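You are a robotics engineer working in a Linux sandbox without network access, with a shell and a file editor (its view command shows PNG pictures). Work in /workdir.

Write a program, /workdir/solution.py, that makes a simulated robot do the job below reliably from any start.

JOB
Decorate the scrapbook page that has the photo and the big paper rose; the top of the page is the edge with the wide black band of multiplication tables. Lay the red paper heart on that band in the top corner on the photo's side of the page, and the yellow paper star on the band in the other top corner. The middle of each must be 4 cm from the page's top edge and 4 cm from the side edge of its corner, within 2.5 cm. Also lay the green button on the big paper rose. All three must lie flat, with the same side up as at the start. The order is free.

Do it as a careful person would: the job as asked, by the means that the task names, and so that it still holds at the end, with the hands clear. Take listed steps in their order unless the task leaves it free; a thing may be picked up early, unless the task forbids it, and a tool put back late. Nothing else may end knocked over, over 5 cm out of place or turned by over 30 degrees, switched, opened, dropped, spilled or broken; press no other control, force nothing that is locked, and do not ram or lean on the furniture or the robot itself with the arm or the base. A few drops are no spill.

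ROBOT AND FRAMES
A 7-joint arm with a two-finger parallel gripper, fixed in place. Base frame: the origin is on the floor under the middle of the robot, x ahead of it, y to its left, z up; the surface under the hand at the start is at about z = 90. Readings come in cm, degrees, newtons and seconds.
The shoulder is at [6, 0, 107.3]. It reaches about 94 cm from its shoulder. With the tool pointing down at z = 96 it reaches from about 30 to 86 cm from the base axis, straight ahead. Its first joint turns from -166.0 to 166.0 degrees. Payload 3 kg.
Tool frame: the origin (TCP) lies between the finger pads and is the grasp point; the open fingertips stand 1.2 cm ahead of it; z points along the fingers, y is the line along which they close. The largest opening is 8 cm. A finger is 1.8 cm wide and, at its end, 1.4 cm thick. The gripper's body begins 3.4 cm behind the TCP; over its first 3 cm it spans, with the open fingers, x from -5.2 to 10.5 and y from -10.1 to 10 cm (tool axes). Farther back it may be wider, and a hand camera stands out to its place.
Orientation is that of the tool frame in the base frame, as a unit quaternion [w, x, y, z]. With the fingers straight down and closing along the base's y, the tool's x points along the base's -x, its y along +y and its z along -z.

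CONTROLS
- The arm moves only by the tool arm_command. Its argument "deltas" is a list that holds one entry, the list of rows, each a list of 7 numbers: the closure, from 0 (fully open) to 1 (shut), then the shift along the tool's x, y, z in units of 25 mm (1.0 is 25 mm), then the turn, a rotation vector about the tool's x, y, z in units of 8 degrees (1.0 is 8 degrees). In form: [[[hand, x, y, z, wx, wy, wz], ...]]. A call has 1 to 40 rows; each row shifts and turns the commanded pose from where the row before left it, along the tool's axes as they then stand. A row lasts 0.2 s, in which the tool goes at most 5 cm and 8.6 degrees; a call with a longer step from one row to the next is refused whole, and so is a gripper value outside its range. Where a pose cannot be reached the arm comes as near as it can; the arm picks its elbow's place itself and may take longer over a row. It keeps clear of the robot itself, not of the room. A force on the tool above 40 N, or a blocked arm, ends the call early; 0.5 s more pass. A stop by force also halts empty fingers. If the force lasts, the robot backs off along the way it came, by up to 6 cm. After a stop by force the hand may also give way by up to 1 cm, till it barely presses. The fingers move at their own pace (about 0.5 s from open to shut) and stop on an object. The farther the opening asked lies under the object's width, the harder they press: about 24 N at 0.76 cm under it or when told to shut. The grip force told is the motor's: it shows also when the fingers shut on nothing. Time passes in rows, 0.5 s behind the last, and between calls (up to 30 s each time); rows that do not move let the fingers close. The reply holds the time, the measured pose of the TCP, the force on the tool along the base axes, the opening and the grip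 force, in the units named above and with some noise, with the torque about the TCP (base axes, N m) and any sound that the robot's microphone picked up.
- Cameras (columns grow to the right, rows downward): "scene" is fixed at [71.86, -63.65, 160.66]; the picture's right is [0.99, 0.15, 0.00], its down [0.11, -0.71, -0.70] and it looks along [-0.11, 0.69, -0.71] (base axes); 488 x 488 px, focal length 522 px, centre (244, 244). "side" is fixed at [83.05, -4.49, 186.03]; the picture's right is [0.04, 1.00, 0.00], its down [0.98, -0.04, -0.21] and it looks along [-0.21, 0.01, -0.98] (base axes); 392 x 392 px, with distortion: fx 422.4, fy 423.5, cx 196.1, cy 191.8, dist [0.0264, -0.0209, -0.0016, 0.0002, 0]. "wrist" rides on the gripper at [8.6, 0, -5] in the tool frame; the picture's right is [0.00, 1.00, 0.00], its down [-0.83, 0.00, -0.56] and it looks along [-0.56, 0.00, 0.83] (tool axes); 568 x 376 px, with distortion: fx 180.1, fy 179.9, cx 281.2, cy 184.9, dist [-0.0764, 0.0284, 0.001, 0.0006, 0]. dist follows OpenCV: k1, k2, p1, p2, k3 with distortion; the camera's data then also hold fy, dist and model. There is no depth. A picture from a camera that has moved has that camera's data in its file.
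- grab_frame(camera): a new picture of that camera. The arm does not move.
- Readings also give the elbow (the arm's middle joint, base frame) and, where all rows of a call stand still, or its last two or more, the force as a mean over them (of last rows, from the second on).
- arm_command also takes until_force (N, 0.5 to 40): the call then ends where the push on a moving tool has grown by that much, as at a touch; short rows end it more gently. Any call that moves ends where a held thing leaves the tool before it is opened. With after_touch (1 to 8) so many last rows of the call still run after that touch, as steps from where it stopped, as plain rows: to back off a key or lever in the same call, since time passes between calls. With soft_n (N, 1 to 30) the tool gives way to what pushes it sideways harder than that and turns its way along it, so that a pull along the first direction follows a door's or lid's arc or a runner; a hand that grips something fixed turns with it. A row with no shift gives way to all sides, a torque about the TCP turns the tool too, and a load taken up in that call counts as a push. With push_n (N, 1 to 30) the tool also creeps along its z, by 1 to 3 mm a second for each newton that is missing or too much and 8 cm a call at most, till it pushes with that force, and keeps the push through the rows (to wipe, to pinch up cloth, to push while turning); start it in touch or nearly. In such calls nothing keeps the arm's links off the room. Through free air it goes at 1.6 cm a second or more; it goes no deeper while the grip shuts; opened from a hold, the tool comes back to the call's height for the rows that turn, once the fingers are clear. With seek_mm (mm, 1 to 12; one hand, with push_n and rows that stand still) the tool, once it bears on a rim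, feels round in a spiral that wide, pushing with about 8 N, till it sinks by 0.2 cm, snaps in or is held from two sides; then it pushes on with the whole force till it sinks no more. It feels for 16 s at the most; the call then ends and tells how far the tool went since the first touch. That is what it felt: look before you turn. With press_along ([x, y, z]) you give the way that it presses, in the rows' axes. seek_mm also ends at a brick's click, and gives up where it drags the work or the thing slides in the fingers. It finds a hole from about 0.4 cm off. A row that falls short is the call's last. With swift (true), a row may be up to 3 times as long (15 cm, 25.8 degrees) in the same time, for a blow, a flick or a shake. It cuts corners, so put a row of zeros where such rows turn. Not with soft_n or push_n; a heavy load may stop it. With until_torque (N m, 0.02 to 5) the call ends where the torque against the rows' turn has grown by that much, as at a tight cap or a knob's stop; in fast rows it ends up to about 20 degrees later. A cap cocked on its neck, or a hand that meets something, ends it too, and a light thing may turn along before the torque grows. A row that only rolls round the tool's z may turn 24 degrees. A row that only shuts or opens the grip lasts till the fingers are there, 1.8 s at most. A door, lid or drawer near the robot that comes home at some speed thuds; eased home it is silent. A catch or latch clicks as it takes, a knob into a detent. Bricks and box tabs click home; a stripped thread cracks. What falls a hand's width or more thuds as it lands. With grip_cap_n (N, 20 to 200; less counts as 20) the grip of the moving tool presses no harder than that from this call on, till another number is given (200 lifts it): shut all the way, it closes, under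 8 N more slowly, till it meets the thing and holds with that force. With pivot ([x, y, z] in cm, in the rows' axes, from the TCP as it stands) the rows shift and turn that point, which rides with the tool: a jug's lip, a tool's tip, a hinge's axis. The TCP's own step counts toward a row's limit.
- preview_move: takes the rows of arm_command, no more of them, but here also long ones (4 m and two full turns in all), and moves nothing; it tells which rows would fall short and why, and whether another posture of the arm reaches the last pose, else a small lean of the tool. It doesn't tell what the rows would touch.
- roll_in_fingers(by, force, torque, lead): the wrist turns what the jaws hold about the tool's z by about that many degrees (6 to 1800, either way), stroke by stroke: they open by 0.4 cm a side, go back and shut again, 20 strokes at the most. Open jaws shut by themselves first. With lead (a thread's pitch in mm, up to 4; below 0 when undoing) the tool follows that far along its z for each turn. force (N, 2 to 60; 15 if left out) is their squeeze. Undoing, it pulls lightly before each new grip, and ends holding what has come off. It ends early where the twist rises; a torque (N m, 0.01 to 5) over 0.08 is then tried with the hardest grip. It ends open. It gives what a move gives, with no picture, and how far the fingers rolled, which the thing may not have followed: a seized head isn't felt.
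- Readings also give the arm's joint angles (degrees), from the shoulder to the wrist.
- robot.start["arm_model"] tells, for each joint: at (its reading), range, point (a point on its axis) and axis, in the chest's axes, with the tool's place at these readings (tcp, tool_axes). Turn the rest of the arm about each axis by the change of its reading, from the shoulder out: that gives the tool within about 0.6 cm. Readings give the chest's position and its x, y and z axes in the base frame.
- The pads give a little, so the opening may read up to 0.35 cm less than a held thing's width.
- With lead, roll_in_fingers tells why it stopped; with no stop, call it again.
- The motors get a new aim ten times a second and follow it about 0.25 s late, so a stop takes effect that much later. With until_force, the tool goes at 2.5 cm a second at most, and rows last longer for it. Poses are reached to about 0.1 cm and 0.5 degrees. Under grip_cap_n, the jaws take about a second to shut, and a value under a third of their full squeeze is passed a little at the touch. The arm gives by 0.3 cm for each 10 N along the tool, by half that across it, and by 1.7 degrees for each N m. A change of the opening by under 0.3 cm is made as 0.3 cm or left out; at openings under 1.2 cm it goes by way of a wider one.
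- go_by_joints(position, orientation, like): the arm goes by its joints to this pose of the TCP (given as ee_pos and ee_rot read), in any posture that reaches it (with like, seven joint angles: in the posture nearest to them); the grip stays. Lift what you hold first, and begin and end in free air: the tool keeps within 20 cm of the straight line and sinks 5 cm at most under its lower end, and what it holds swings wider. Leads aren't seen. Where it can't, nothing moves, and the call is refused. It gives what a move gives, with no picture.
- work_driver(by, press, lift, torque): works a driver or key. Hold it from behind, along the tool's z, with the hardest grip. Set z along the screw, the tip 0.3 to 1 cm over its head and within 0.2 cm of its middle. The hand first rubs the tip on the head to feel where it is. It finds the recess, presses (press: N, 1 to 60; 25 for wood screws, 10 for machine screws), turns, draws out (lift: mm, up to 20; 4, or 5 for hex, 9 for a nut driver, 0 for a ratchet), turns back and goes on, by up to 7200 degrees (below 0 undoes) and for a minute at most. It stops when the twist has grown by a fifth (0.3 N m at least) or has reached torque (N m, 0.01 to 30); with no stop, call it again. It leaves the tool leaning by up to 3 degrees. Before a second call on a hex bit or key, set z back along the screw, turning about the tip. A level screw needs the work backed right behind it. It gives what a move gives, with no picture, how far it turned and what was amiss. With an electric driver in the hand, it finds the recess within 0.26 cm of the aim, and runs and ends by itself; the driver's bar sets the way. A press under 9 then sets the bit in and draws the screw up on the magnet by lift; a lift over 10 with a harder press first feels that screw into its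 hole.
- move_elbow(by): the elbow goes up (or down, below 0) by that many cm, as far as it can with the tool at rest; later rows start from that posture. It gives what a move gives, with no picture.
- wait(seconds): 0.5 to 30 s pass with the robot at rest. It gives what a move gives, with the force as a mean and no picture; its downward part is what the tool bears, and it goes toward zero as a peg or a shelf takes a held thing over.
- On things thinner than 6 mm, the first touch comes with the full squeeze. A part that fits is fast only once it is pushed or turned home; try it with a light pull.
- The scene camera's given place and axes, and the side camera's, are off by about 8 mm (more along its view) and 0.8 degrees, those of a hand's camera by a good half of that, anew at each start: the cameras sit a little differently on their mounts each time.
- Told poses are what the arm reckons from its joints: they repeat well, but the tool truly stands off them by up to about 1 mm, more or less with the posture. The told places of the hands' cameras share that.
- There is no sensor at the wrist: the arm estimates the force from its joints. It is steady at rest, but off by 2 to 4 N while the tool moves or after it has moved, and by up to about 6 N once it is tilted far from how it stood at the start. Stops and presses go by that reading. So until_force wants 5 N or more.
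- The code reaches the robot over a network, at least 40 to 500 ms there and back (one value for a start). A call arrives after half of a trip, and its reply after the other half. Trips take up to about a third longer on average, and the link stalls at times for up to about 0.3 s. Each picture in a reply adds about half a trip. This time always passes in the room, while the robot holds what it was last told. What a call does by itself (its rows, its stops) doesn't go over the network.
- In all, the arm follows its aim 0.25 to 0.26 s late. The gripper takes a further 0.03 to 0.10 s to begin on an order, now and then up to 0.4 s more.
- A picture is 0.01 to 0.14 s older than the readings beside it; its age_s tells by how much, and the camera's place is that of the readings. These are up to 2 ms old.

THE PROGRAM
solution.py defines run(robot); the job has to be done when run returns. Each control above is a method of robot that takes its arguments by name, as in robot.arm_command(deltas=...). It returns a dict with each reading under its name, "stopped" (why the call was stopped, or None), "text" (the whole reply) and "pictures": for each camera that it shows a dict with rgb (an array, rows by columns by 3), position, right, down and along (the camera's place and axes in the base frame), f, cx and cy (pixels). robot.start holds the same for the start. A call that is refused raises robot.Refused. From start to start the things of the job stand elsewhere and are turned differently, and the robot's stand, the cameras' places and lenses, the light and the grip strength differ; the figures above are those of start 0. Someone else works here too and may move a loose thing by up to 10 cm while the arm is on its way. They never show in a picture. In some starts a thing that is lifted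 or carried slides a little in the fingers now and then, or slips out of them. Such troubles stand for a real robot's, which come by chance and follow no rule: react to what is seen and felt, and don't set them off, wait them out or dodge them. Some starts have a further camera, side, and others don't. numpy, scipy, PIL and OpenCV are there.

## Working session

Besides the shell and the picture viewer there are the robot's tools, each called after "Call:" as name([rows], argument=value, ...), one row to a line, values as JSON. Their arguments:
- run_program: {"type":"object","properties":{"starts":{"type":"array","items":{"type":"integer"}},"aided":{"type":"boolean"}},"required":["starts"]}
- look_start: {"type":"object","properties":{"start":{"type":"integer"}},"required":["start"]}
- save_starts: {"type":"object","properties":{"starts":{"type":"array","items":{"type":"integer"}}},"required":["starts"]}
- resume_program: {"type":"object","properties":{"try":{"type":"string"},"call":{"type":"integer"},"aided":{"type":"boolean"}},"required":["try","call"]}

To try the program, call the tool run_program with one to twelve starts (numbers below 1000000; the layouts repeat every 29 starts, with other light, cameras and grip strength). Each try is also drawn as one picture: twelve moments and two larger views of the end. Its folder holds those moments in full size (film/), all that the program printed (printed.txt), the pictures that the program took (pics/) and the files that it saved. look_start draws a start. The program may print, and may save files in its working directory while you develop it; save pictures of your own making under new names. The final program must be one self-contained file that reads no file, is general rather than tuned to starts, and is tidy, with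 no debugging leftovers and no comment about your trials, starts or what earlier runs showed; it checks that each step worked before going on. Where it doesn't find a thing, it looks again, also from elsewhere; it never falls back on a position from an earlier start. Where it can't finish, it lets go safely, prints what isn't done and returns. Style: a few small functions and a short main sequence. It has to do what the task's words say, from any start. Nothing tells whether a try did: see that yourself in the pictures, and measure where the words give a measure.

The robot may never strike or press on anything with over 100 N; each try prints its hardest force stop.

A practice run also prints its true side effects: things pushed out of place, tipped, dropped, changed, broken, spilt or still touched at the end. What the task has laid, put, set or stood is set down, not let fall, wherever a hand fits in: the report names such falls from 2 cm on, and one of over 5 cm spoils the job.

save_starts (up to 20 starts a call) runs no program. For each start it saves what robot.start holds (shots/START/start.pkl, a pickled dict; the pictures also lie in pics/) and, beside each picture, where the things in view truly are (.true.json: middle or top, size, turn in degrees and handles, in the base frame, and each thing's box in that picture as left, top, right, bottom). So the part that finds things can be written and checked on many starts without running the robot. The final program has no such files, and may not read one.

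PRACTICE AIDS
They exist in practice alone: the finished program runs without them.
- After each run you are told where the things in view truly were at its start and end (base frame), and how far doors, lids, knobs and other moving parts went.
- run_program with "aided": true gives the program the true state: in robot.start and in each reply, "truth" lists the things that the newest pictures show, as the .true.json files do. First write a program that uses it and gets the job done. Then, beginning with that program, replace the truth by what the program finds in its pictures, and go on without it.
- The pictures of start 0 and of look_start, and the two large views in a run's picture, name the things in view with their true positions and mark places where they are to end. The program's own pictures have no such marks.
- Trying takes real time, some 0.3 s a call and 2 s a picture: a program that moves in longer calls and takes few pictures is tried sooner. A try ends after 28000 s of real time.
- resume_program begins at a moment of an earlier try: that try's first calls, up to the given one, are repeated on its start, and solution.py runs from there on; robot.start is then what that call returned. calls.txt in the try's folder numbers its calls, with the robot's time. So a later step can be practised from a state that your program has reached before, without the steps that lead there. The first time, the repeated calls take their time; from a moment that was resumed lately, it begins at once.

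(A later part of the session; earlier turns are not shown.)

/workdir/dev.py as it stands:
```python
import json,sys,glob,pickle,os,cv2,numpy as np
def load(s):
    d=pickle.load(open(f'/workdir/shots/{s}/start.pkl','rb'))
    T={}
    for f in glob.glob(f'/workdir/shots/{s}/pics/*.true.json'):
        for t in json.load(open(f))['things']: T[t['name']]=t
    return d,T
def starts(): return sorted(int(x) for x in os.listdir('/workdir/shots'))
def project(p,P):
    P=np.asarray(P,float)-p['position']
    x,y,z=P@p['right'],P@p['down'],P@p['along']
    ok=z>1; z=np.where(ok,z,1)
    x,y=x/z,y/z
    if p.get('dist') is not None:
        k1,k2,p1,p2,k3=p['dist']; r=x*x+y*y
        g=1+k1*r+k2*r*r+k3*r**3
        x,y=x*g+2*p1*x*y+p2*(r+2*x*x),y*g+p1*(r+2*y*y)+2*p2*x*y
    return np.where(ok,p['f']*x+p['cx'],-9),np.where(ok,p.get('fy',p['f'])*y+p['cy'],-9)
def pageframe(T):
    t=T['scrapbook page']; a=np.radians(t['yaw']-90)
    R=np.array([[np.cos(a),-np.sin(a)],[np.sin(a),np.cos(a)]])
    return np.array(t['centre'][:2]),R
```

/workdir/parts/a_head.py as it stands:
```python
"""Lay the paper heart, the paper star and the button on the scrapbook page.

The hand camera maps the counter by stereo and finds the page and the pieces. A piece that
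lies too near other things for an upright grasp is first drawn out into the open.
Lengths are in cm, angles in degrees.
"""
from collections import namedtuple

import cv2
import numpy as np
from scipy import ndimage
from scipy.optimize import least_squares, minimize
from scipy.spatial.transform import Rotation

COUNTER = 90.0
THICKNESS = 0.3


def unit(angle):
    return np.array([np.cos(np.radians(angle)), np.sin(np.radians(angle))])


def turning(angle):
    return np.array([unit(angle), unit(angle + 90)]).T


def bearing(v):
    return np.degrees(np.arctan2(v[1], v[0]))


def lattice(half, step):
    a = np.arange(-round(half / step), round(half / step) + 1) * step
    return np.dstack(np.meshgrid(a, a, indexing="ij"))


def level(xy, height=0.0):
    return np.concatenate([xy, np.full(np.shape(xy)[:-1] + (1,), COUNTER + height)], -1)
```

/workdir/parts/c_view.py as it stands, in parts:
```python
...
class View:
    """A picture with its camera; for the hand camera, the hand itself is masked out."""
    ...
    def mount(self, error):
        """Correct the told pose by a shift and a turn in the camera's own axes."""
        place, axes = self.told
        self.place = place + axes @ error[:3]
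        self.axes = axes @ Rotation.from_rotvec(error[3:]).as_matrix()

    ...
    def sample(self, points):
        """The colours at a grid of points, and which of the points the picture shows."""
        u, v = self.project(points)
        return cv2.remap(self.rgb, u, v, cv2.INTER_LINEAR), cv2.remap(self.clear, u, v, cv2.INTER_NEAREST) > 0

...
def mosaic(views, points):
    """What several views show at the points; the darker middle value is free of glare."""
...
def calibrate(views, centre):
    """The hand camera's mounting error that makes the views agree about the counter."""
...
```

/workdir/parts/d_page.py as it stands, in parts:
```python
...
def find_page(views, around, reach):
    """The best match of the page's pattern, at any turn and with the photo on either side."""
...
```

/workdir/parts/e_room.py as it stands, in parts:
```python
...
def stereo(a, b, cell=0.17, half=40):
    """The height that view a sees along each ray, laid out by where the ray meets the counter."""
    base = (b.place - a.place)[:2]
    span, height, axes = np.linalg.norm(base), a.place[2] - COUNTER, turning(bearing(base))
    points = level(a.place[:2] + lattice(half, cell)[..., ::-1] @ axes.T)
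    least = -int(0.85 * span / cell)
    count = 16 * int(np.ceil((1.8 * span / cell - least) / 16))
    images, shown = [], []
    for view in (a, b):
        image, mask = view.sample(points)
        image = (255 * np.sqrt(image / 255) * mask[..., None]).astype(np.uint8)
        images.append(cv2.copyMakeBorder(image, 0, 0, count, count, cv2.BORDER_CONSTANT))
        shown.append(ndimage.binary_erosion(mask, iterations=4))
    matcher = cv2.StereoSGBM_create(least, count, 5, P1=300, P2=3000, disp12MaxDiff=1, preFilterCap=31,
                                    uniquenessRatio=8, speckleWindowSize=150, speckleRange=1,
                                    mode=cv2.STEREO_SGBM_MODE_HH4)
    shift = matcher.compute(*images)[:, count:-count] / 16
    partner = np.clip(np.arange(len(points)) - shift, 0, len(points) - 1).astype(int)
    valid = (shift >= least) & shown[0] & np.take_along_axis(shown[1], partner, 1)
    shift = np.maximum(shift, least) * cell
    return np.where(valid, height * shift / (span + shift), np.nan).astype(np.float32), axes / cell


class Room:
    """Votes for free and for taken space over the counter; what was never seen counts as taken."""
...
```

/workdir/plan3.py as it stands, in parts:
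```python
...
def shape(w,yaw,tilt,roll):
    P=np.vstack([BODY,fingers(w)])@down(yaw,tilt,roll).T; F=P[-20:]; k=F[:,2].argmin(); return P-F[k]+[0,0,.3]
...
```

Call:
run_program(starts=[16,11,18,14], aided=true)

```text
start 16: the program ran to its end; ended at 117 s after 136 calls; force stops 0; side effects: none; picture: runs/010_start16/film.png
truly, at the start (base frame, cm): paper heart middle [55.3, -27.8, 90.1], turned -150.0 degrees; scrapbook page middle [85.0, 0.0, 90.0], turned 90.0 degrees; paper star middle [55.1, -2.2, 90.1], turned -149.0 degrees; button middle [65.7, 8.8, 90.1], turned -59.0 degrees; paper rose middle [83.9, -2.1, 90.3], turned 90.0 degrees; hole punch lever middle [47.5, 25.1, 95.8], turned to -0.0 degrees (shut 0.0, open 16.0); hole punch middle [46.5, 25.0, 91.9], turned 95.0 degrees; tags drawer middle [46.0, 7.9, 97.0], slid to 0.0 (shut 0.0, open 7.5); water glass middle [45.0, 40.0, 94.6], turned 90.0 degrees; scraps drawer middle [46.0, 7.9, 92.0], slid to 0.0 (shut 0.0, open 7.5); gems drawer middle [46.0, 0.0, 97.0], slid to 0.0 (shut 0.0, open 7.5); trim chest middle [45.3, 0.0, 95.2], turned 90.0 degrees; tiny paper scrap middle [61.7, 20.6, 90.0], turned 90.0 degrees; spares drawer middle [46.0, 0.0, 92.0], slid to 0.0 (shut 0.0, open 7.5); large paper scrap middle [66.2, 27.8, 90.2], turned 90.0 degrees; checked paper scrap middle [67.0, 23.0, 90.2], turned 90.0 degrees
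truly, at the end (base frame, cm): paper heart middle [55.3, -27.8, 90.1], turned -150.0 degrees; scrapbook page middle [85.0, 0.0, 90.0], turned 90.0 degrees; paper star middle [55.1, -2.2, 90.1], turned -149.0 degrees; button middle [65.7, 8.8, 90.1], turned -59.0 degrees; paper rose middle [83.9, -2.1, 90.3], turned 90.0 degrees; clear cap middle [74.4, 33.8, 100.2], turned 38.0 degrees; curved paper scrap middle [69.8, 23.0, 90.2], turned 90.0 degrees; pearl mist pump middle [74.4, 33.8, 100.3], slid to -0.0 (shut 0.0, open 0.5); checked paper scrap middle [67.0, 23.0, 90.2], turned 90.0 degrees; tiny paper scrap middle [61.7, 20.6, 90.0], turned 90.0 degrees; park photo middle [89.8, 4.2, 90.1], turned 90.0 degrees; large paper scrap middle [66.2, 27.8, 90.2], turned 90.0 degrees; pearl mist bottle middle [74.4, 33.8, 94.6], turned 38.0 degrees; border punch lever middle [82.8, 33.0, 93.5], turned to -0.0 degrees (shut 0.0, open 14.0); border punch middle [82.8, 32.8, 91.2], turned 80.0 degrees; red checked paper scrap middle [66.5, 33.1, 90.2], turned 90.0 degrees
truly, parts that move: hole punch lever turns from 0 (shut) to 16 (open) degrees: -0 at the start, -0 to -0 on the way, -0 at the end; tags drawer slides from 0 (shut) to 75 (open) mm: 0 at the start, 0 to 0 on the way, 0 at the end; scraps drawer slides from 0 (shut) to 75 (open) mm: 0 at the start, 0 to 0 on the way, 0 at the end; gems drawer slides from 0 (shut) to 75 (open) mm: 0 at the start, 0 to 0 on the way, 0 at the end; spares drawer slides from 0 (shut) to 75 (open) mm: 0 at the start, 0 to 0 on the way, 0 at the end; buttons drawer slides from 0 (shut) to 75 (open) mm: 0 at the start, 0 to 0 on the way, 0 at the end; studs drawer slides from 0 (shut) to 75 (open) mm: 0 at the start, 0 to 0 on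 the way, 0 at the end; pearl mist pump slides from 0 (shut) to 5 (open) mm: -0 at the start, -0 to -0 on the way, -0 at the end

start 11: the program ran to its end; ended at 89 s after 158 calls; force stops 0; side effects: none; picture: runs/010_start11/film.png
truly, at the start (base frame, cm): paper heart middle [43.3, 19.3, 90.1], turned 145.0 degrees; scrapbook page middle [56.6, 63.6, 90.0], turned 135.0 degrees; paper star middle [30.3, 62.1, 90.1], turned 119.0 degrees; button middle [18.4, 47.7, 90.1], turned 78.0 degrees; paper rose middle [57.3, 61.3, 90.3], turned 135.0 degrees; tags drawer middle [23.4, 41.6, 97.0], slid to 0.0 (shut 0.0, open 7.5); hole punch lever middle [12.3, 54.9, 95.8], turned to -0.0 degrees (shut 0.0, open 16.0); gems drawer middle [29.0, 36.0, 97.0], slid to 0.0 (shut 0.0, open 7.5); hole punch middle [11.7, 54.1, 91.9], turned 140.0 degrees; scraps drawer middle [23.4, 41.6, 92.0], slid to 0.0 (shut 0.0, open 7.5); trim chest middle [28.5, 35.6, 95.2], turned 135.0 degrees; spares drawer middle [29.0, 36.0, 92.0], slid to 0.0 (shut 0.0, open 7.5); tiny paper scrap middle [25.6, 61.7, 90.0], turned 135.0 degrees; buttons drawer middle [34.5, 30.5, 97.0], slid to 0.0 (shut 0.0, open 7.5); water glass middle [0.0, 63.6, 94.6], turned 135.0 degrees; checked paper scrap middle [27.6, 67.2, 90.2], turned 135.0 degrees
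truly, at the end (base frame, cm): paper heart middle [43.3, 19.3, 90.1], turned 145.0 degrees; scrapbook page middle [56.6, 63.6, 90.0], turned 135.0 degrees; paper star middle [30.3, 62.1, 90.1], turned 119.0 degrees; button middle [18.4, 47.7, 90.1], turned 78.0 degrees; paper rose middle [57.3, 61.3, 90.3], turned 135.0 degrees; hole punch lever middle [12.3, 54.9, 95.8], turned to -0.0 degrees (shut 0.0, open 16.0); clear cap middle [25.2, 80.0, 100.2], turned 83.0 degrees; pearl mist pump middle [25.2, 80.0, 100.3], slid to -0.0 (shut 0.0, open 0.5); hole punch middle [11.7, 54.1, 91.9], turned 140.0 degrees; large paper scrap middle [23.6, 70.0, 90.2], turned 135.0 degrees; water glass middle [0.0, 63.6, 94.6], turned 135.0 degrees; red checked paper scrap middle [20.1, 74.0, 90.2], turned 135.0 degrees; lid of the black ink pad middle [9.6, 77.1, 91.3], turned -97.0 degrees; tiny paper scrap middle [25.6, 61.7, 90.0], turned 135.0 degrees; checked paper scrap middle [27.6, 67.2, 90.2], turned 135.0 degrees; pearl mist bottle middle [25.2, 80.0, 94.6], turned 83.0 degrees
truly, parts that move: tags drawer slides from 0 (shut) to 75 (open) mm: 0 at the start, 0 to 0 on the way, 0 at the end; hole punch lever turns from 0 (shut) to 16 (open) degrees: -0 at the start, -0 to -0 on the way, -0 at the end; gems drawer slides from 0 (shut) to 75 (open) mm: 0 at the start, 0 to 0 on the way, 0 at the end; scraps drawer slides from 0 (shut) to 75 (open) mm: 0 at the start, 0 to 0 on the way, 0 at the end; spares drawer slides from 0 (shut) to 75 (open) mm: 0 at the start, 0 to 0 on the way, 0 at the end; buttons drawer slides from 0 (shut) to 75 (open) mm: 0 at the start, 0 to 0 on the way, 0 at the end; studs drawer slides from 0 (shut) to 75 (open) mm: 0 at the start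, 0 to 0 on the way, 0 at the end; pearl mist pump slides from 0 (shut) to 5 (open) mm: -0 at the start, -0 to -0 on the way, -0 at the end

start 18: the program ran to its end; ended at 97 s after 127 calls; force stops 0; side effects: none; picture: runs/010_start18/film.png
truly, at the start (base frame, cm): paper heart middle [42.9, 35.4, 90.1], turned -176.0 degrees; scrapbook page middle [53.0, 53.0, 90.0], turned 135.0 degrees; paper star middle [23.8, 39.4, 90.1], turned -54.0 degrees; button middle [30.0, 59.7, 90.1], turned -17.0 degrees; paper rose middle [53.8, 50.7, 90.3], turned 135.0 degrees; hole punch lever middle [8.8, 44.3, 95.8], turned to -0.0 degrees (shut 0.0, open 16.0); tags drawer middle [19.9, 31.0, 97.0], slid to 0.0 (shut 0.0, open 7.5); hole punch middle [8.1, 43.5, 91.9], turned 140.0 degrees; tiny paper scrap middle [22.0, 51.1, 90.0], turned 135.0 degrees; clear cap middle [21.6, 69.4, 100.2], turned 83.0 degrees; pearl mist pump middle [21.6, 69.4, 100.3], slid to -0.0 (shut 0.0, open 0.5); scraps drawer middle [19.9, 31.0, 92.0], slid to 0.0 (shut 0.0, open 7.5); checked paper scrap middle [24.1, 56.5, 90.2], turned 135.0 degrees; gems drawer middle [25.4, 25.4, 97.0], slid to 0.0 (shut 0.0, open 7.5); large paper scrap middle [20.1, 59.4, 90.2], turned 135.0 degrees; curved paper scrap middle [26.0, 58.5, 90.2], turned 135.0 degrees
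truly, at the end (base frame, cm): paper heart middle [42.9, 35.4, 90.1], turned -176.0 degrees; scrapbook page middle [53.0, 53.0, 90.0], turned 135.0 degrees; paper star middle [23.8, 39.4, 90.1], turned -54.0 degrees; button middle [30.0, 59.7, 90.1], turned -17.0 degrees; paper rose middle [53.8, 50.7, 90.3], turned 135.0 degrees; clear cap middle [21.6, 69.4, 100.2], turned 83.0 degrees; pearl mist pump middle [21.6, 69.4, 100.3], slid to -0.0 (shut 0.0, open 0.5); border punch lever middle [28.2, 74.8, 93.5], turned to -0.0 degrees (shut 0.0, open 14.0); pearl mist bottle middle [21.6, 69.4, 94.6], turned 83.0 degrees; glue cap middle [16.5, 76.8, 101.0], turned 135.0 degrees; border punch middle [28.3, 74.6, 91.2], turned 125.0 degrees; ink blending tool middle [38.3, 82.1, 95.6], turned 121.0 degrees; curved paper scrap middle [26.0, 58.5, 90.2], turned 135.0 degrees; glue bottle middle [16.5, 76.8, 96.0], turned 135.0 degrees; brown ink pad middle [38.9, 82.4, 91.0], turned 122.0 degrees; lid of the brown ink pad middle [38.9, 82.4, 90.6], turned 122.0 degrees
truly, parts that move: hole punch lever turns from 0 (shut) to 16 (open) degrees: -0 at the start, -0 to -0 on the way, -0 at the end; tags drawer slides from 0 (shut) to 75 (open) mm: 0 at the start, 0 to 0 on the way, 0 at the end; pearl mist pump slides from 0 (shut) to 5 (open) mm: -0 at the start, -0 to -0 on the way, -0 at the end; scraps drawer slides from 0 (shut) to 75 (open) mm: 0 at the start, 0 to 0 on the way, 0 at the end; gems drawer slides from 0 (shut) to 75 (open) mm: 0 at the start, 0 to 0 on the way, 0 at the end; buttons drawer slides from 0 (shut) to 75 (open) mm: 0 at the start, 0 to 0 on the way, 0 at the end; studs drawer slides from 0 (shut) to 75 (open) mm: 0 at the start, 0 to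 0 on the way, 0 at the end; spares drawer slides from 0 (shut) to 75 (open) mm: 0 at the start, 0 to 0 on the way, 0 at the end

start 14: the program ran to its end; ended at 78 s after 116 calls; force stops 0; side effects: none; picture: runs/010_start14/film.png
truly, at the start (base frame, cm): paper heart middle [37.0, -34.4, 90.1], turned 52.0 degrees; scrapbook page middle [49.5, -56.6, 90.0], turned 45.0 degrees; paper star middle [24.8, -45.2, 90.1], turned -165.0 degrees; button middle [41.6, -34.6, 90.1], turned 134.0 degrees; paper rose middle [47.2, -57.3, 90.3], turned 45.0 degrees; hole punch lever middle [40.7, -12.3, 95.8], turned to -0.0 degrees (shut 0.0, open 16.0); hole punch middle [40.0, -11.7, 91.9], turned 50.0 degrees; water glass middle [49.5, 0.0, 94.6], turned 45.0 degrees; tags drawer middle [27.5, -23.4, 97.0], slid to 0.0 (shut 0.0, open 7.5); scraps drawer middle [27.5, -23.4, 92.0], slid to 0.0 (shut 0.0, open 7.5); tiny paper scrap middle [47.6, -25.6, 90.0], turned 45.0 degrees; large paper scrap middle [55.8, -23.6, 90.2], turned 45.0 degrees; checked paper scrap middle [53.0, -27.6, 90.2], turned 45.0 degrees; lid of the black ink pad middle [63.0, -9.6, 91.3], turned 173.0 degrees; red checked paper scrap middle [59.8, -20.1, 90.2], turned 45.0 degrees; black ink pad middle [63.0, -9.6, 90.9], turned 173.0 degrees
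truly, at the end (base frame, cm): paper heart middle [37.0, -34.4, 90.1], turned 52.0 degrees; scrapbook page middle [49.5, -56.6, 90.0], turned 45.0 degrees; paper star middle [24.8, -45.2, 90.1], turned -165.0 degrees; button middle [41.6, -34.6, 90.1], turned 134.0 degrees; paper rose middle [47.2, -57.3, 90.3], turned 45.0 degrees; clear cap middle [65.9, -25.2, 100.2], turned -7.0 degrees; pearl mist pump middle [65.9, -25.2, 100.3], slid to -0.0 (shut 0.0, open 0.5); pearl mist bottle middle [65.9, -25.2, 94.6], turned -7.0 degrees; border punch lever middle [71.2, -31.7, 93.5], turned to -0.0 degrees (shut 0.0, open 14.0); curved paper scrap middle [55.0, -29.6, 90.2], turned 45.0 degrees; checked paper scrap middle [53.0, -27.6, 90.2], turned 45.0 degrees; border punch middle [71.1, -31.8, 91.2], turned 35.0 degrees; glue cap middle [73.3, -20.0, 101.0], turned 45.0 degrees; large paper scrap middle [55.8, -23.6, 90.2], turned 45.0 degrees; ink blending tool middle [78.6, -41.8, 95.6], turned 31.0 degrees; tiny paper scrap middle [47.6, -25.6, 90.0], turned 45.0 degrees
truly, parts that move: hole punch lever turns from 0 (shut) to 16 (open) degrees: -0 at the start, -0 to -0 on the way, -0 at the end; tags drawer slides from 0 (shut) to 75 (open) mm: 0 at the start, 0 to 0 on the way, 0 at the end; scraps drawer slides from 0 (shut) to 75 (open) mm: 0 at the start, 0 to 0 on the way, 0 at the end; buttons drawer slides from 0 (shut) to 75 (open) mm: 0 at the start, 0 to 0 on the way, 0 at the end; gems drawer slides from 0 (shut) to 75 (open) mm: 0 at the start, 0 to 0 on the way, 0 at the end; studs drawer slides from 0 (shut) to 75 (open) mm: 0 at the start, 0 to 0 on the way, 0 at the end; spares drawer slides from 0 (shut) to 75 (open) mm: 0 at the start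, 0 to 0 on the way, 0 at the end; pearl mist pump slides from 0 (shut) to 5 (open) mm: -0 at the start, -0 to -0 on the way, -0 at the end
```

```bash
cd /workdir
cut -c1-170 runs/010_start16/log.txt | head -32; cut -c1-170 runs/010_start18/log.txt | sed -n 11,30p; grep -c . runs/010_start16/calls.txt; tail -30 runs/010_start16/calls.txt | cut -c1-150 | head -8
```

```text
page
(-1, -1) -90 [68.5 -7.7] 69 [ 0.04  0.01  0.02  0.13 -0.02] [3.6, 18.1, -25.8, 91.8, 27.6, 79.0, 67.8] [23.01, -2.5, 135.01] 9.9
(-1, 0) -45 [68.4  0.8] 68 [-0.   -0.04 -0.07 -0.09 -0.06] [2.5, 36.1, -15.4, 61.0, 19.9, 100.8, 33.9] [31.1, -1.09, 128.19] 13.2
(-1, 1) -45 [68.3  9.3] 69 [ 0.02  0.17  0.12 -0.03 -0.18] [9.6, 37.4, -14.8, 58.5, 20.2, 101.4, 34.9] [31.5, 2.2, 127.61] 15.9
(0, 1) 135 [76.8  9.3] 77 [ 0.04 -0.07  0.03  0.31 -0.12] [10.1, 13.9, 5.1, 99.3, -20.4, 56.0, -117.4] [21.21, 3.52, 136.0] 25.0
(0, 0) 90 [76.9  0.8] 77 [-0.03 -0.09  0.02 -0.41 -0.21] [12.8, 33.2, -2.6, 67.1, -18.1, 84.0, -77.1] [29.71, 5.01, 129.2] 28.4
(0, -1) 135 [77.  -7.6] 77 [-0.03  0.09 -0.06  0.28  0.29] [1.3, 13.5, -0.1, 100.1, -19.5, 55.2, -118.8] [21.4, 0.3, 136.1] 31.2
(1, -1) 180 [85.5 -7.6] 86 [ 0.06 -0.08  0.07 -0.19 -0.06] [-9.8, 22.1, 5.0, 89.8, -2.3, 48.3, -179.0] [25.3, -2.58, 133.49] 34.2
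(1, 0) 180 [85.4  0.9] 85 [-0.09  0.03 -0.04  0.06  0.17] [-6.1, 20.9, 7.9, 91.9, -3.9, 47.2, -177.7] [24.92, -0.9, 133.91] 36.6
(1, 1) 135 [85.3  9.4] 86 [ 0.02 -0.03 -0.04  0.01 -0.1 ] [13.3, 30.8, 0.3, 74.3, -17.6, 63.5, -121.5] [28.6, 5.42, 130.2] 39.5
paper heart
(-1, -1) 0 [ 43.9 -31.6] 54 [-0.03 -0.03  0.02 -0.01  0.  ] [-6.8, 16.2, -36.8, 93.5, 6.9, 93.4, -9.3] [20.5, -6.71, 135.81] 47.8
(-1, 0) 0 [ 47.7 -24. ] 53 [ 0.06  0.09  0.02 -0.06 -0.02] [-0.3, 12.9, -32.0, 96.6, 4.6, 92.4, -6.6] [19.91, -4.41, 136.51] 50.1
(-1, 1) 0 [ 51.5 -16.4] 54 [-0.02 -0.06  0.05  0.13  0.04] [4.8, 12.9, -26.9, 95.9, 4.0, 92.6, -5.5] [20.51, -2.51, 136.5] 52.3
(0, 1) 0 [ 59.1 -20.2] 62 [-0.04 -0.05 -0.03  0.17 -0.16] [-2.5, 31.7, -26.0, 69.5, 10.6, 101.5, -8.4] [28.71, -4.6, 130.3] 54.5
(0, 0) 0 [ 55.3 -27.8] 62 [ 0.03  0.14 -0.06 -0.27  0.1 ] [-9.1, 31.7, -28.6, 70.2, 11.9, 101.6, -9.4] [27.8, -7.5, 130.41] 56.7
(0, -1) 0 [ 51.5 -35.4] 62 [-0.01 -0.1   0.07  0.18  0.18] [-17.4, 35.2, -30.7, 65.1, 13.3, 103.8, -11.0] [27.69, -11.2, 129.0] 59.0
(1, -1) 45 [ 59.1 -39.2] 71 [-0.04 -0.02 -0.03 -0.01  0.13] [-19.2, 50.5, -23.3, 38.1, 3.1, 107.7, -47.4] [32.5, -12.71, 121.49] 62.7
(1, 0) 45 [ 62.9 -31.6] 70 [ 0.03 -0.02 -0.   -0.14  0.12] [-10.5, 45.2, -21.6, 47.2, 0.6, 103.8, -46.0] [32.81, -8.12, 124.11] 65.6
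(1, 1) 45 [ 66.7 -24. ] 71 [-0.05  0.    0.07 -0.05  0.12] [-4.7, 46.0, -19.1, 45.1, -0.6, 104.8, -45.0] [33.79, -5.0, 123.6] 68.5
paper star
(-1, -1) 0 [ 46.3 -10.4] 47 [ 0.04  0.04 -0.02 -0.13 -0.27] [11.8, -0.7, -25.7, 111.9, -0.5, 88.5, -1.1] [13.6, -2.08, 139.01] 72.2
(-1, 0) 0 [46.6 -1.9] 47 [-0.05 -0.09  0.04  0.1   0.17] [17.0, -2.2, -19.3, 113.4, -0.8, 88.9, 0.2] [13.1, -0.7, 139.2] 74.4
(-1, 1) 0 [46.9  6.6] 47 [-0.01  0.14  0.1   0.08 -0.27] [22.2, -0.8, -13.0, 111.9, 0.2, 88.8, 1.0] [13.7, 1.1, 139.0] 76.8
(0, 1) 0 [55.4  6.3] 56 [ 0.07 -0.12 -0.   -0.01 -0.06] [19.2, 14.9, -14.1, 92.0, 3.3, 93.5, -1.9] [21.59, 3.32, 135.8] 79.1
(0, 0) 0 [55.1 -2.2] 55 [-0.06  0.09 -0.13  0.27  0.04] [13.5, 13.7, -18.0, 94.1, 3.5, 93.0, -3.2] [21.3, 0.99, 136.09] 81.3
(0, -1) 0 [ 54.8 -10.7] 56 [-0.06 -0.07  0.08 -0.01  0.01] [9.9, 15.8, -25.3, 91.9, 5.0, 93.7, -5.2] [22.08, -0.8, 135.7] 83.5
(1, -1) 0 [ 63.3 -11. ] 64 [-0.01  0.01  0.03 -0.54 -0.14] [4.0, 35.4, -23.1, 62.8, 10.7, 104.0, -6.3] [30.61, -1.5, 128.7] 85.7
(1, 0) 0 [63.6 -2.5] 64 [-0.01 -0.11  0.05  0.19  0.17] [10.3, 33.3, -19.6, 65.3, 8.8, 103.2, -5.5] [29.99, 1.6, 129.39] 87.9
(1, 1) 0 [63.9  6. ] 64 [-0.02  0.05 -0.   -0.1   0.18] [15.9, 34.5, -15.8, 62.8, 7.8, 103.9, -3.6] [30.09, 4.5, 128.89] 90.1
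button
(-1, -1) 0 [58.4 -0.8] 58 [ 0.04  0.06 -0.12  0.13 -0.08] [14.6, 20.4, -18.8, 84.9, 5.4, 95.7, -4.0] [24.4, 2.1, 134.2] 92.8
paper heart
(-1, -1) 0 [41.8 23.4] 48 [ 0.27  0.1  -0.11  0.31 -0.16] [53.1, 2.0, -21.3, 108.9, 1.7, 89.0, 1.8] [13.7, 5.22, 138.61] 38.6
(-1, 0) 0 [36.3 30. ] 47 [-0.08  0.   -0.01  0.16  0.01] [58.2, 1.3, -14.7, 109.5, 1.4, 89.2, 3.5] [12.39, 6.3, 138.7] 40.6
(-1, 1) 0 [30.9 36.5] 48 [0.04 0.02 0.04 0.11 0.09] [62.7, 4.2, -8.7, 105.8, 2.0, 90.0, 3.8] [11.91, 8.7, 138.22] 42.6
(0, 1) 0 [37.5 42. ] 56 [-0.03 -0.04  0.04  0.2   0.01] [65.0, 20.1, -15.8, 84.8, 5.8, 95.9, 0.4] [15.8, 15.69, 134.19] 44.5
(0, 0) 0 [42.9 35.4] 56 [ 0.03 -0.02 -0.04 -0.16 -0.15] [59.1, 17.7, -19.2, 88.7, 6.2, 94.6, -0.2] [17.07, 13.2, 135.0] 46.5
(0, -1) 0 [48.3 28.8] 56 [-0.1   0.01  0.08 -0.2  -0.13] [52.8, 18.0, -22.6, 88.5, 6.4, 94.8, -1.3] [18.8, 11.62, 135.01] 48.5
(1, -1) 0 [54.9 34.3] 65 [ 0.02  0.01 -0.08  0.11  0.27] [47.4, 40.2, -23.0, 54.8, 13.3, 107.6, -3.5] [26.11, 17.1, 126.51] 50.6
(1, 0) 0 [49.5 40.8] 64 [ 0.03 -0.08 -0.    0.12 -0.26] [53.9, 38.7, -19.8, 56.5, 11.4, 106.2, -2.2] [23.5, 19.21, 127.09] 52.5
(1, 1) 0 [44.  47.4] 65 [-0.05 -0.    0.02 -0.4   0.22] [58.4, 43.4, -15.9, 47.7, 10.7, 110.1, -0.1] [22.3, 22.2, 124.78] 54.5
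paper star
(-1, -1) 0 [26.7 27.7] 38 [ 0.12 -0.06 -0.01  0.03 -0.13] [70.7, -13.4, -18.1, 125.3, -1.5, 87.3, 7.9] [8.5, -0.6, 139.89] 58.0
(-1, 0) 0 [19.4 32.1] 38 [-0.02 -0.03 -0.01  0.28 -0.04] [76.1, -12.6, -10.2, 125.0, 0.1, 87.3, 7.4] [7.7, 0.61, 139.92] 60.0
(-1, 1) 0 [12.1 36.5] 38 [-0.01  0.01  0.01 -0.02  0.01] [81.3, -8.6, -2.9, 120.9, 1.8, 87.5, 6.5] [6.9, 3.3, 139.82] 61.9
(0, 1) 0 [16.5 43.8] 47 [0.05 0.   0.06 0.13 0.14] [78.5, 5.5, -4.0, 104.1, 2.7, 90.4, 4.4] [8.79, 10.89, 137.99] 63.9
(0, 0) 0 [23.8 39.4] 46 [-0.05 -0.03 -0.   -0.16 -0.41] [72.3, 1.9, -8.3, 108.8, 1.9, 88.9, 4.9] [9.9, 8.39, 138.6] 65.9
(0, -1) 0 [31.1 35. ] 47 [0.04 0.   0.02 0.03 0.06] [65.6, 2.1, -12.9, 108.6, 1.9, 89.4, 3.9] [11.49, 7.6, 138.58] 67.8
(1, -1) 0 [35.5 42.3] 55 [-0.03  0.03 -0.03 -0.14  0.09] [69.0, 18.5, -17.7, 87.3, 5.9, 95.1, 0.8] [14.6, 15.39, 134.81] 69.8
(1, 0) 0 [28.2 46.7] 55 [-0.01 -0.07 -0.04  0.18 -0.03] [73.9, 18.3, -12.4, 87.2, 4.5, 95.0, 2.0] [12.59, 16.39, 134.79] 71.7
(1, 1) 0 [20.9 51.1] 55 [-0.01 -0.03 -0.04  0.05  0.12] [78.3, 21.3, -7.2, 82.5, 3.6, 96.5, 3.2] [10.9, 18.5, 133.78] 73.7
136
107 97.2 s arm_command
108 97.5 s grab_frame
109 98.0 s preview_move
110 99.4 s arm_command
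111 99.7 s grab_frame
112 100.2 s preview_move
113 101.6 s arm_command
114 102.0 s grab_frame
```

```bash
cd /workdir && cat > off.py <<'E'
import time,pickle,glob,os
from dev import *
exec(''.join(open(f).read() for f in sorted(glob.glob('parts/[a-w]_*.py'))))
def scans(s,run='010'):
    S=pickle.load(open(f'runs/{run}_start{s}/scans.pkl','rb'))
    V={n:[View(p,r) for p,r in rec] for n,c,rec,T in S}; T=S[-1][3]
    f=f'runs/{run}_start{s}/cal.npy'
    if not os.path.exists(f): np.save(f,calibrate(V['page'],S[0][1]))
    e=np.load(f)
    for vs in V.values():
        for v in vs: v.mount(e)
    return V,T,e
col=lambda h:cv2.applyColorMap(np.clip(np.nan_to_num(h,nan=-2)*14+20,0,255).astype('u1'),cv2.COLORMAP_TURBO)
E
cat > t6.py <<'E'
from off import *
out=[]
for s in (16,11,18,14):
    t=time.time(); V,T,e=scans(s); c,R=pageframe(T); t1=time.time()
    p=find_page(V['page'],c+[1,2],8); t2=time.time()
    print(s,e[:3].round(2),np.degrees(e[3:]).round(2),f'{p.likeness:.2f} {((p.centre-c)@R).round(2)} {bearing(p.axes[:,0]@R):.1f} {np.linalg.det(p.axes):.0f}',round(t1-t,1),round(t2-t1,1))
    room=Room(c); ims=[]
    for n,vs in V.items():
        t=time.time(); room.add(vs); dt=time.time()-t
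        G=(([-22,0]+lattice(42,.25))@R.T+c-room.corner)/.3
        ims.append(col(cv2.remap(room.top,G[...,1].astype('f4'),G[...,0].astype('f4'),0)))
    print(dt); out.append(np.hstack([ims[0],ims[-1]]))
    room.free=room.taken=None; pickle.dump((room.corner,room.top),open(f'runs/010_start{s}/top.pkl','wb'))
cv2.imwrite('m.png',np.vstack([np.hstack(out[:2]),np.hstack(out[2:])]))
E
python t6.py
```

```text
16 [ 0.18 -0.13 -0.04] [ 0.25  0.06 -0.48] 0.82 [0.15 0.04] -0.0 1 1.1 0.4
3.890313148498535
11 [ 0.34 -0.01 -0.56] [ 0.09  0.08 -0.12] 0.81 [0.13 0.  ] 0.1 1 0.5 0.3
4.4601733684539795
18 [0.23 0.42 0.26] [-0.14 -0.33  0.37] 0.82 [ 0.25 -0.06] 0.0 1 1.1 0.4
4.793308734893799
14 [0.13 0.36 0.83] [-0.44 -0.29  0.11] 0.82 [0.17 0.2 ] 0.2 1 1.2 0.3
4.451874732971191
```

View /workdir/m.png

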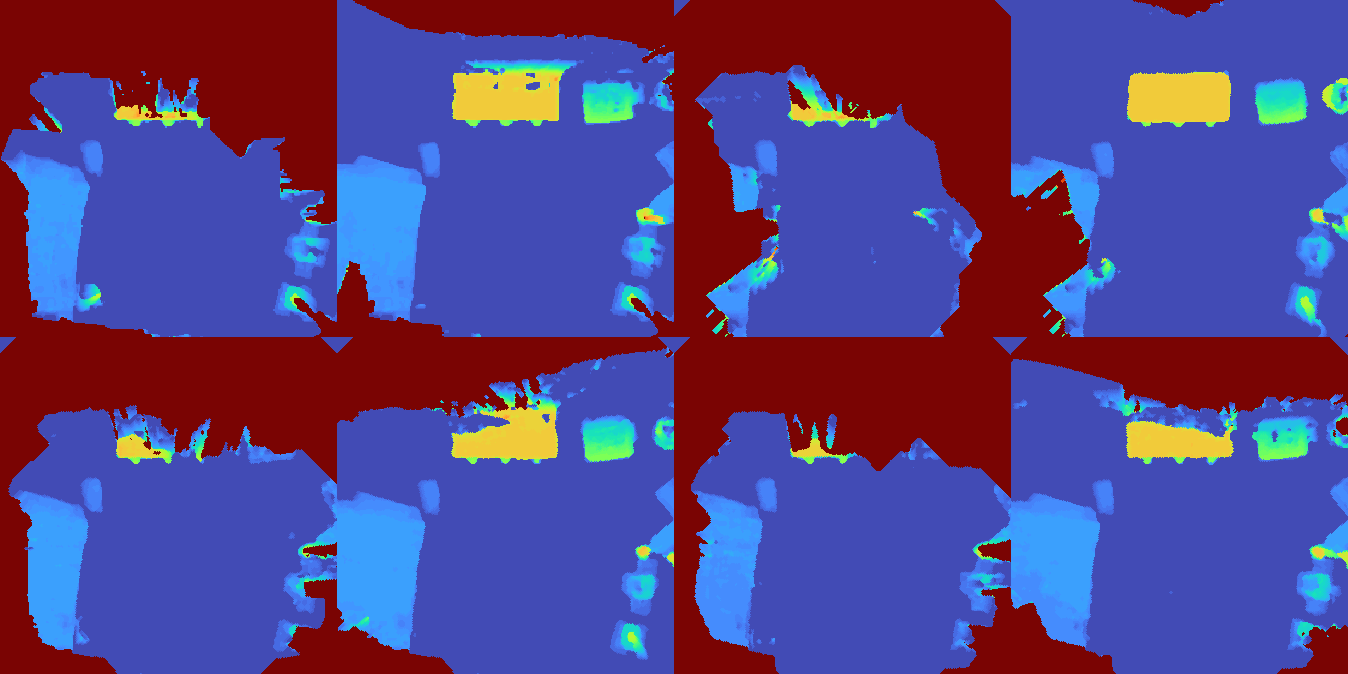

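```bash
cd /workdir && python - <<'E'
s=open('parts/e_room.py').read()
s=s.replace('''    partner = np.clip(np.arange(len(points)) - shift, 0, len(points) - 1).astype(int)
    valid = (shift >= least) & shown[0] & np.take_along_axis(shown[1], partner, 1)
''','''    valid = (shift >= least) & shown[0]
    for tried in (shift, 0, 0.35 * span / cell, 0.7 * span / cell):
        partner = np.clip(np.indices(shift.shape)[1] - tried, 0, len(shift) - 1).astype(int)
        valid &= np.take_along_axis(shown[1], partner, 1)
''')
open('parts/e_room.py','w').write(s)
E
python t6.py >/dev/null
```

```text
(no output)
```

View /workdir/m.png

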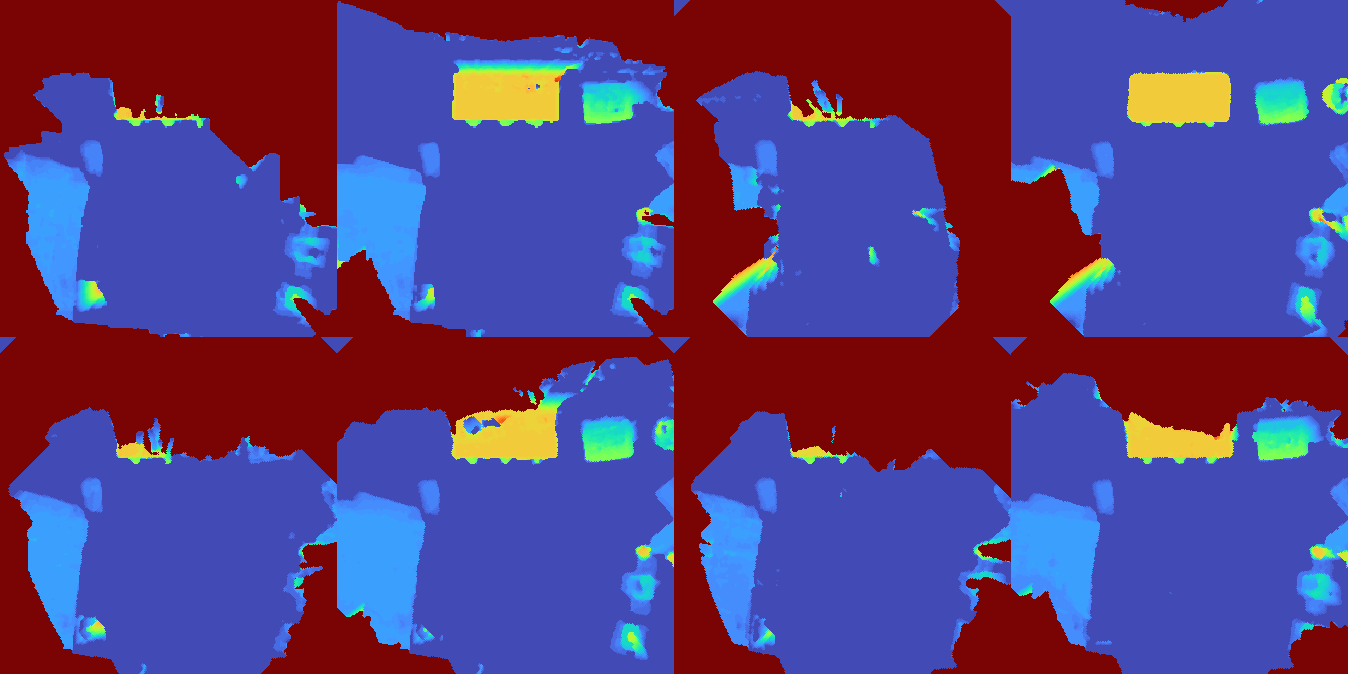

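```bash
cd /workdir && head -11 runs/010_start11/log.txt | cut -c1-60; cat > t7.py <<'E'
from off import *
rows=[]
for s in (16,11,18,14):
    V,T,e=scans(s)
    for n in ('paper heart','paper star','button'):
        G=level(np.array(T[n]['centre'][:2])+lattice(3.5,.1),.3)
        rows.append(np.hstack([v.sample(G)[0] for v in (V[n]+V[n])[:9]]+[mosaic(V[n],G).astype('u1')]))
cv2.imwrite('m.png',np.hstack([np.vstack(rows[:6]),np.vstack(rows[6:])])[...,::-1])
E
python t7.py
```

```text
page
(-1, -1) -90 [51.6 45.8] 69 [-0.05  0.06 -0.    0.09  0.32] 
(-1, 0) -45 [45.2 51.4] 68 [ 0.03 -0.08 -0.19 -0.09 -0.18] [
(-1, 1) -45 [38.9 57. ] 69 [ 0.06 -0.02  0.2  -0.3  -0.25] [
(0, 1) -90 [44.5 63.4] 77 [-0.06  0.02 -0.06  0.21  0.33] [5
(0, 0) -90 [50.8 57.8] 77 [ 0.    0.04 -0.05  0.13 -0.  ] [5
(0, -1) -90 [57.2 52.2] 77 [0.05 0.05 0.04 0.08 0.06] [46.0,
paper heart
(-1, -1) 0 [39.   8.1] 40 [-0.16 -0.04  0.07 -0.26 -0.19] [4
(-1, 0) 0 [35.5 15.8] 39 [-0.07  0.02  0.01  0.13  0.15] [46
(-1, 1) 0 [32.1 23.6] 40 [ 0.03  0.01  0.05 -0.21  0.07] [52
```

View /workdir/m.png

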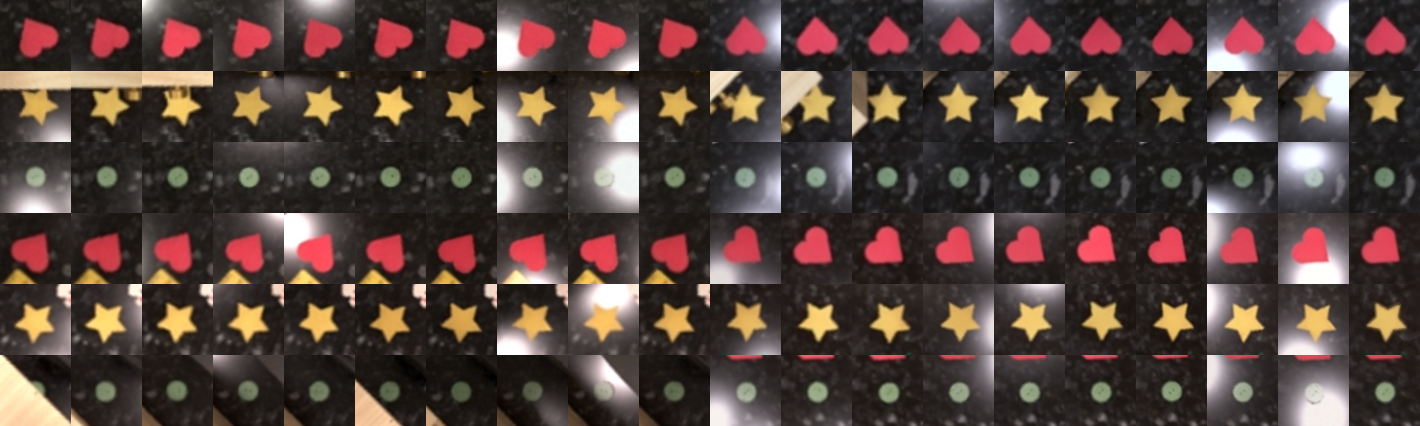

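```bash
cd /workdir && cat > parts/d_page.py <<'E'

# ---------------------------------------------------------------- finding the page and the pieces

Found = namedtuple("Found", "likeness centre angle")
Page = namedtuple("Page", "likeness centre axes")


def likeness(image, pattern):
    """Concordance of the pattern with each window of the image: 1 where the two are the same."""
    ones = np.ones(pattern.shape[:2], np.float32)
    spread = ones.size * pattern.var((0, 1)).sum()
    for layer in np.moveaxis(np.atleast_3d(image), 2, 0).copy():
        total, squares = (cv2.matchTemplate(part, ones, cv2.TM_CCORR) for part in (layer, layer * layer))
        spread = spread + squares - total * total / ones.size
    return 2 * cv2.matchTemplate(image, pattern, cv2.TM_CCOEFF) / spread


def match(picture, pattern, half, angles, around, reach):
    """Where and how turned pattern(xy) fits picture(xy) best: a coarse search, then a fine fit."""
    cell = half / 16
    places, patch = around + lattice(reach + half, cell), lattice(half, cell)
    image, guesses = picture(places), []
    for angle in angles:
        scores = likeness(image, pattern(patch @ turning(angle)))
        i, j = np.unravel_index(scores.argmax(), scores.shape)
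        guesses.append((scores[i, j], angle, *(places[i, j] - patch[0, 0])))
    _, angle, *centre = max(guesses)
    fine = cell / 4
    image, patch = picture(centre + lattice(100 * fine, fine)), lattice(half, fine)
    soft = cv2.GaussianBlur(pattern(patch), (0, 0), 1.5)

    def mismatch(x):
        cells = (100 + (x[:2] + patch @ turning(x[2]).T) / fine).astype(np.float32)
        return -likeness(cv2.remap(image, cells[..., 1], cells[..., 0], cv2.INTER_LINEAR), soft).item()

    simplex = (0, 0, angle) + np.vstack([np.zeros(3), np.diag([cell, cell, 4])])
    fit = minimize(mismatch, simplex[0], method="Nelder-Mead", options={"initial_simplex": simplex, "xatol": 0.03})
    return Found(-fit.fun, centre + fit.x[:2], fit.x[2])


def page_pattern(xy):
    """Lightness and redness of the page's fields; x runs from top to bottom, y to the photo's side."""
    x, y = xy[..., 0], xy[..., 1]
    sheet = abs(y) < PAGE_HALF
    pattern = np.zeros(xy.shape, np.float32) + np.float32((0.1, 0))
    pattern[sheet & (abs(x) < PAGE_HALF)] = 0.2, 0
    pattern[sheet & (x > -7.8) & (x < 12.8)] = 0.8, 0.15
    pattern[sheet & (x > -7.8) & (x < -3.2)] = 0.55, 0.5
    pattern[(x > -2.8) & (x < 12) & (y > -0.8) & (y < 9.3)] = 0.3, 0.1
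    pattern[np.hypot(x + 5.1, y) < 3.9] = 0.3, 1.0
    return pattern


def find_page(views, around, reach):
    def picture(xy):
        image = mosaic(views, level(xy)).astype(np.float32) / 255
        return np.dstack([image[..., 1], 2 * (image[..., 0] - image[..., 1])])

    pages = []
    for side in (1, -1):
        found = match(picture, lambda xy: page_pattern(xy * (1, side)), 18, range(0, 360, 6), around, reach)
        pages.append(Page(found.likeness, found.centre, turning(found.angle) * (1, side)))
    return max(pages, key=lambda page: page.likeness)


def heart_shape(xy):
    """A square on its corner with two half discs; the tip points along x."""
    x, y = xy[..., 0], abs(xy[..., 1])
    return (abs(x - 0.17) + y < 1.655) | (np.hypot(x + 0.66, y - 0.83) < 1.17)


def star_shape(xy):
    """Five points, one of them along x."""
    off = np.radians(abs((np.degrees(np.arctan2(xy[..., 1], xy[..., 0])) + 36) % 72 - 36))
    return np.linalg.norm(xy, axis=-1) * (np.cos(off) + 2.2 * np.sin(off)) < 2.15


def button_shape(xy):
    return np.linalg.norm(xy, axis=-1) < 0.95


def find_piece(piece, views, around, reach):
    def picture(xy):
        colours = mosaic(views, level(xy, THICKNESS)).astype(np.float32) / 255
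        hue, saturation, value = np.moveaxis(cv2.cvtColor(colours, cv2.COLOR_RGB2HSV), 2, 0)
        off = abs((hue - piece.hue + 180) % 360 - 180) / piece.hue_range
        return np.clip(3 - 2 * off, 0, 1) * np.clip(1.6 * saturation * value / piece.chroma - 0.4, 0, 1)

    return match(picture, lambda xy: piece.shape(xy).astype(np.float32), piece.radius + 0.7,
                 range(0, piece.period, 9), around, reach)

E
cat >> parts/a_head.py <<'E'
PAGE_HALF = 15.15
E
cat > t8.py <<'E'
from off import *
Piece=namedtuple('Piece','name shape radius period hue hue_range chroma')
PS=[Piece('paper heart',heart_shape,2.1,360,-6,12,.45),Piece('paper star',star_shape,2.1,72,42,12,.42),Piece('button',button_shape,.95,1,100,35,.11)]
if __name__=='__main__':
 for s in (16,11,18,14):
    V,T,e=scans(s); c,R=pageframe(T)
    p=find_page(V['page'],c+[1,2],8); print(s,f'{p.likeness:.2f} {((p.centre-c)@R).round(2)} {bearing(p.axes[:,0]@R):.1f} {np.linalg.det(p.axes):.0f}')
    for P in PS:
        t=T[P.name]; q=np.array(t['centre'][:2]); a=t['yaw']
        if 'star' in P.name: a+=90; q=q-.2*unit(a)
        t0=time.time(); f=find_piece(P,V[P.name],q+[3,2],14); t0=time.time()-t0
        m=mosaic(V[P.name],level(q+lattice(.5,.1),.3)).astype('f4')/255; h=np.median(cv2.cvtColor(m,cv2.COLOR_RGB2HSV).reshape(-1,3),0)
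        g=find_piece(P,V['page'],c+R@[2,0],15)
        print('  ',P.name,round(f.likeness,2),(f.centre-q).round(2),round((f.angle-a+P.period/2)%P.period-P.period/2,1),'hsv',h.round(2),round(h[1]*h[2],2),round(t0,1),'false',round(g.likeness,2),((g.centre-c)@R).round())
E
python t8.py
```

```text
16 0.83 [ 0.01 -0.09] 0.0 1
   paper heart 0.99 [-0. -0.] 0.0 hsv [354.36   0.7    0.83] 0.58 0.3 false 0.85 [-7. -9.]
   paper star 0.94 [-0.01  0.06] -0.2 hsv [41.03  0.61  0.87] 0.53 0.2 false 0.45 [3. 5.]
   button 0.93 [-0.04  0.05] -0.2 hsv [91.58  0.26  0.57] 0.15 0.3 false 0.2 [ 7. -8.]
11 0.82 [-0.   -0.03] 0.0 1
   paper heart 0.98 [ 0.14 -0.05] 0.7 hsv [355.42   0.71   0.81] 0.58 0.3 false 0.85 [-7. -9.]
   paper star 0.92 [ 0.03 -0.08] -0.2 hsv [37.7   0.63  0.93] 0.58 0.2 false 0.56 [3. 5.]
   button 0.96 [ 0.08 -0.02] -0.3 hsv [82.22  0.28  0.4 ] 0.11 0.2 false 0.01 [6. 5.]
18 0.82 [ 0.13 -0.06] 0.1 1
   paper heart 0.99 [0.03 0.08] -0.3 hsv [350.14   0.68   0.83] 0.57 0.3 false 0.87 [-6. 10.]
   paper star 0.97 [-0.    0.09] 0.5 hsv [41.31  0.56  0.84] 0.47 0.2 false 0.22 [-3. -6.]
   button 0.98 [-0.    0.01] 0.4 hsv [117.39   0.2    0.52] 0.1 0.3 false 0.51 [ 7. -8.]
14 0.83 [0.02 0.21] 0.3 1
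   paper heart 0.98 [ 0.11 -0.  ] -0.3 hsv [352.99   0.68   0.89] 0.6 0.3 false 0.84 [-6. 10.]
   paper star 0.96 [0.17 0.05] 0.3 hsv [41.1   0.55  0.9 ] 0.49 0.3 false 0.61 [ 8. -8.]
   button 0.97 [0.17 0.05] -0.0 hsv [88.33  0.23  0.62] 0.14 0.3 false 0.04 [6. 6.]
```

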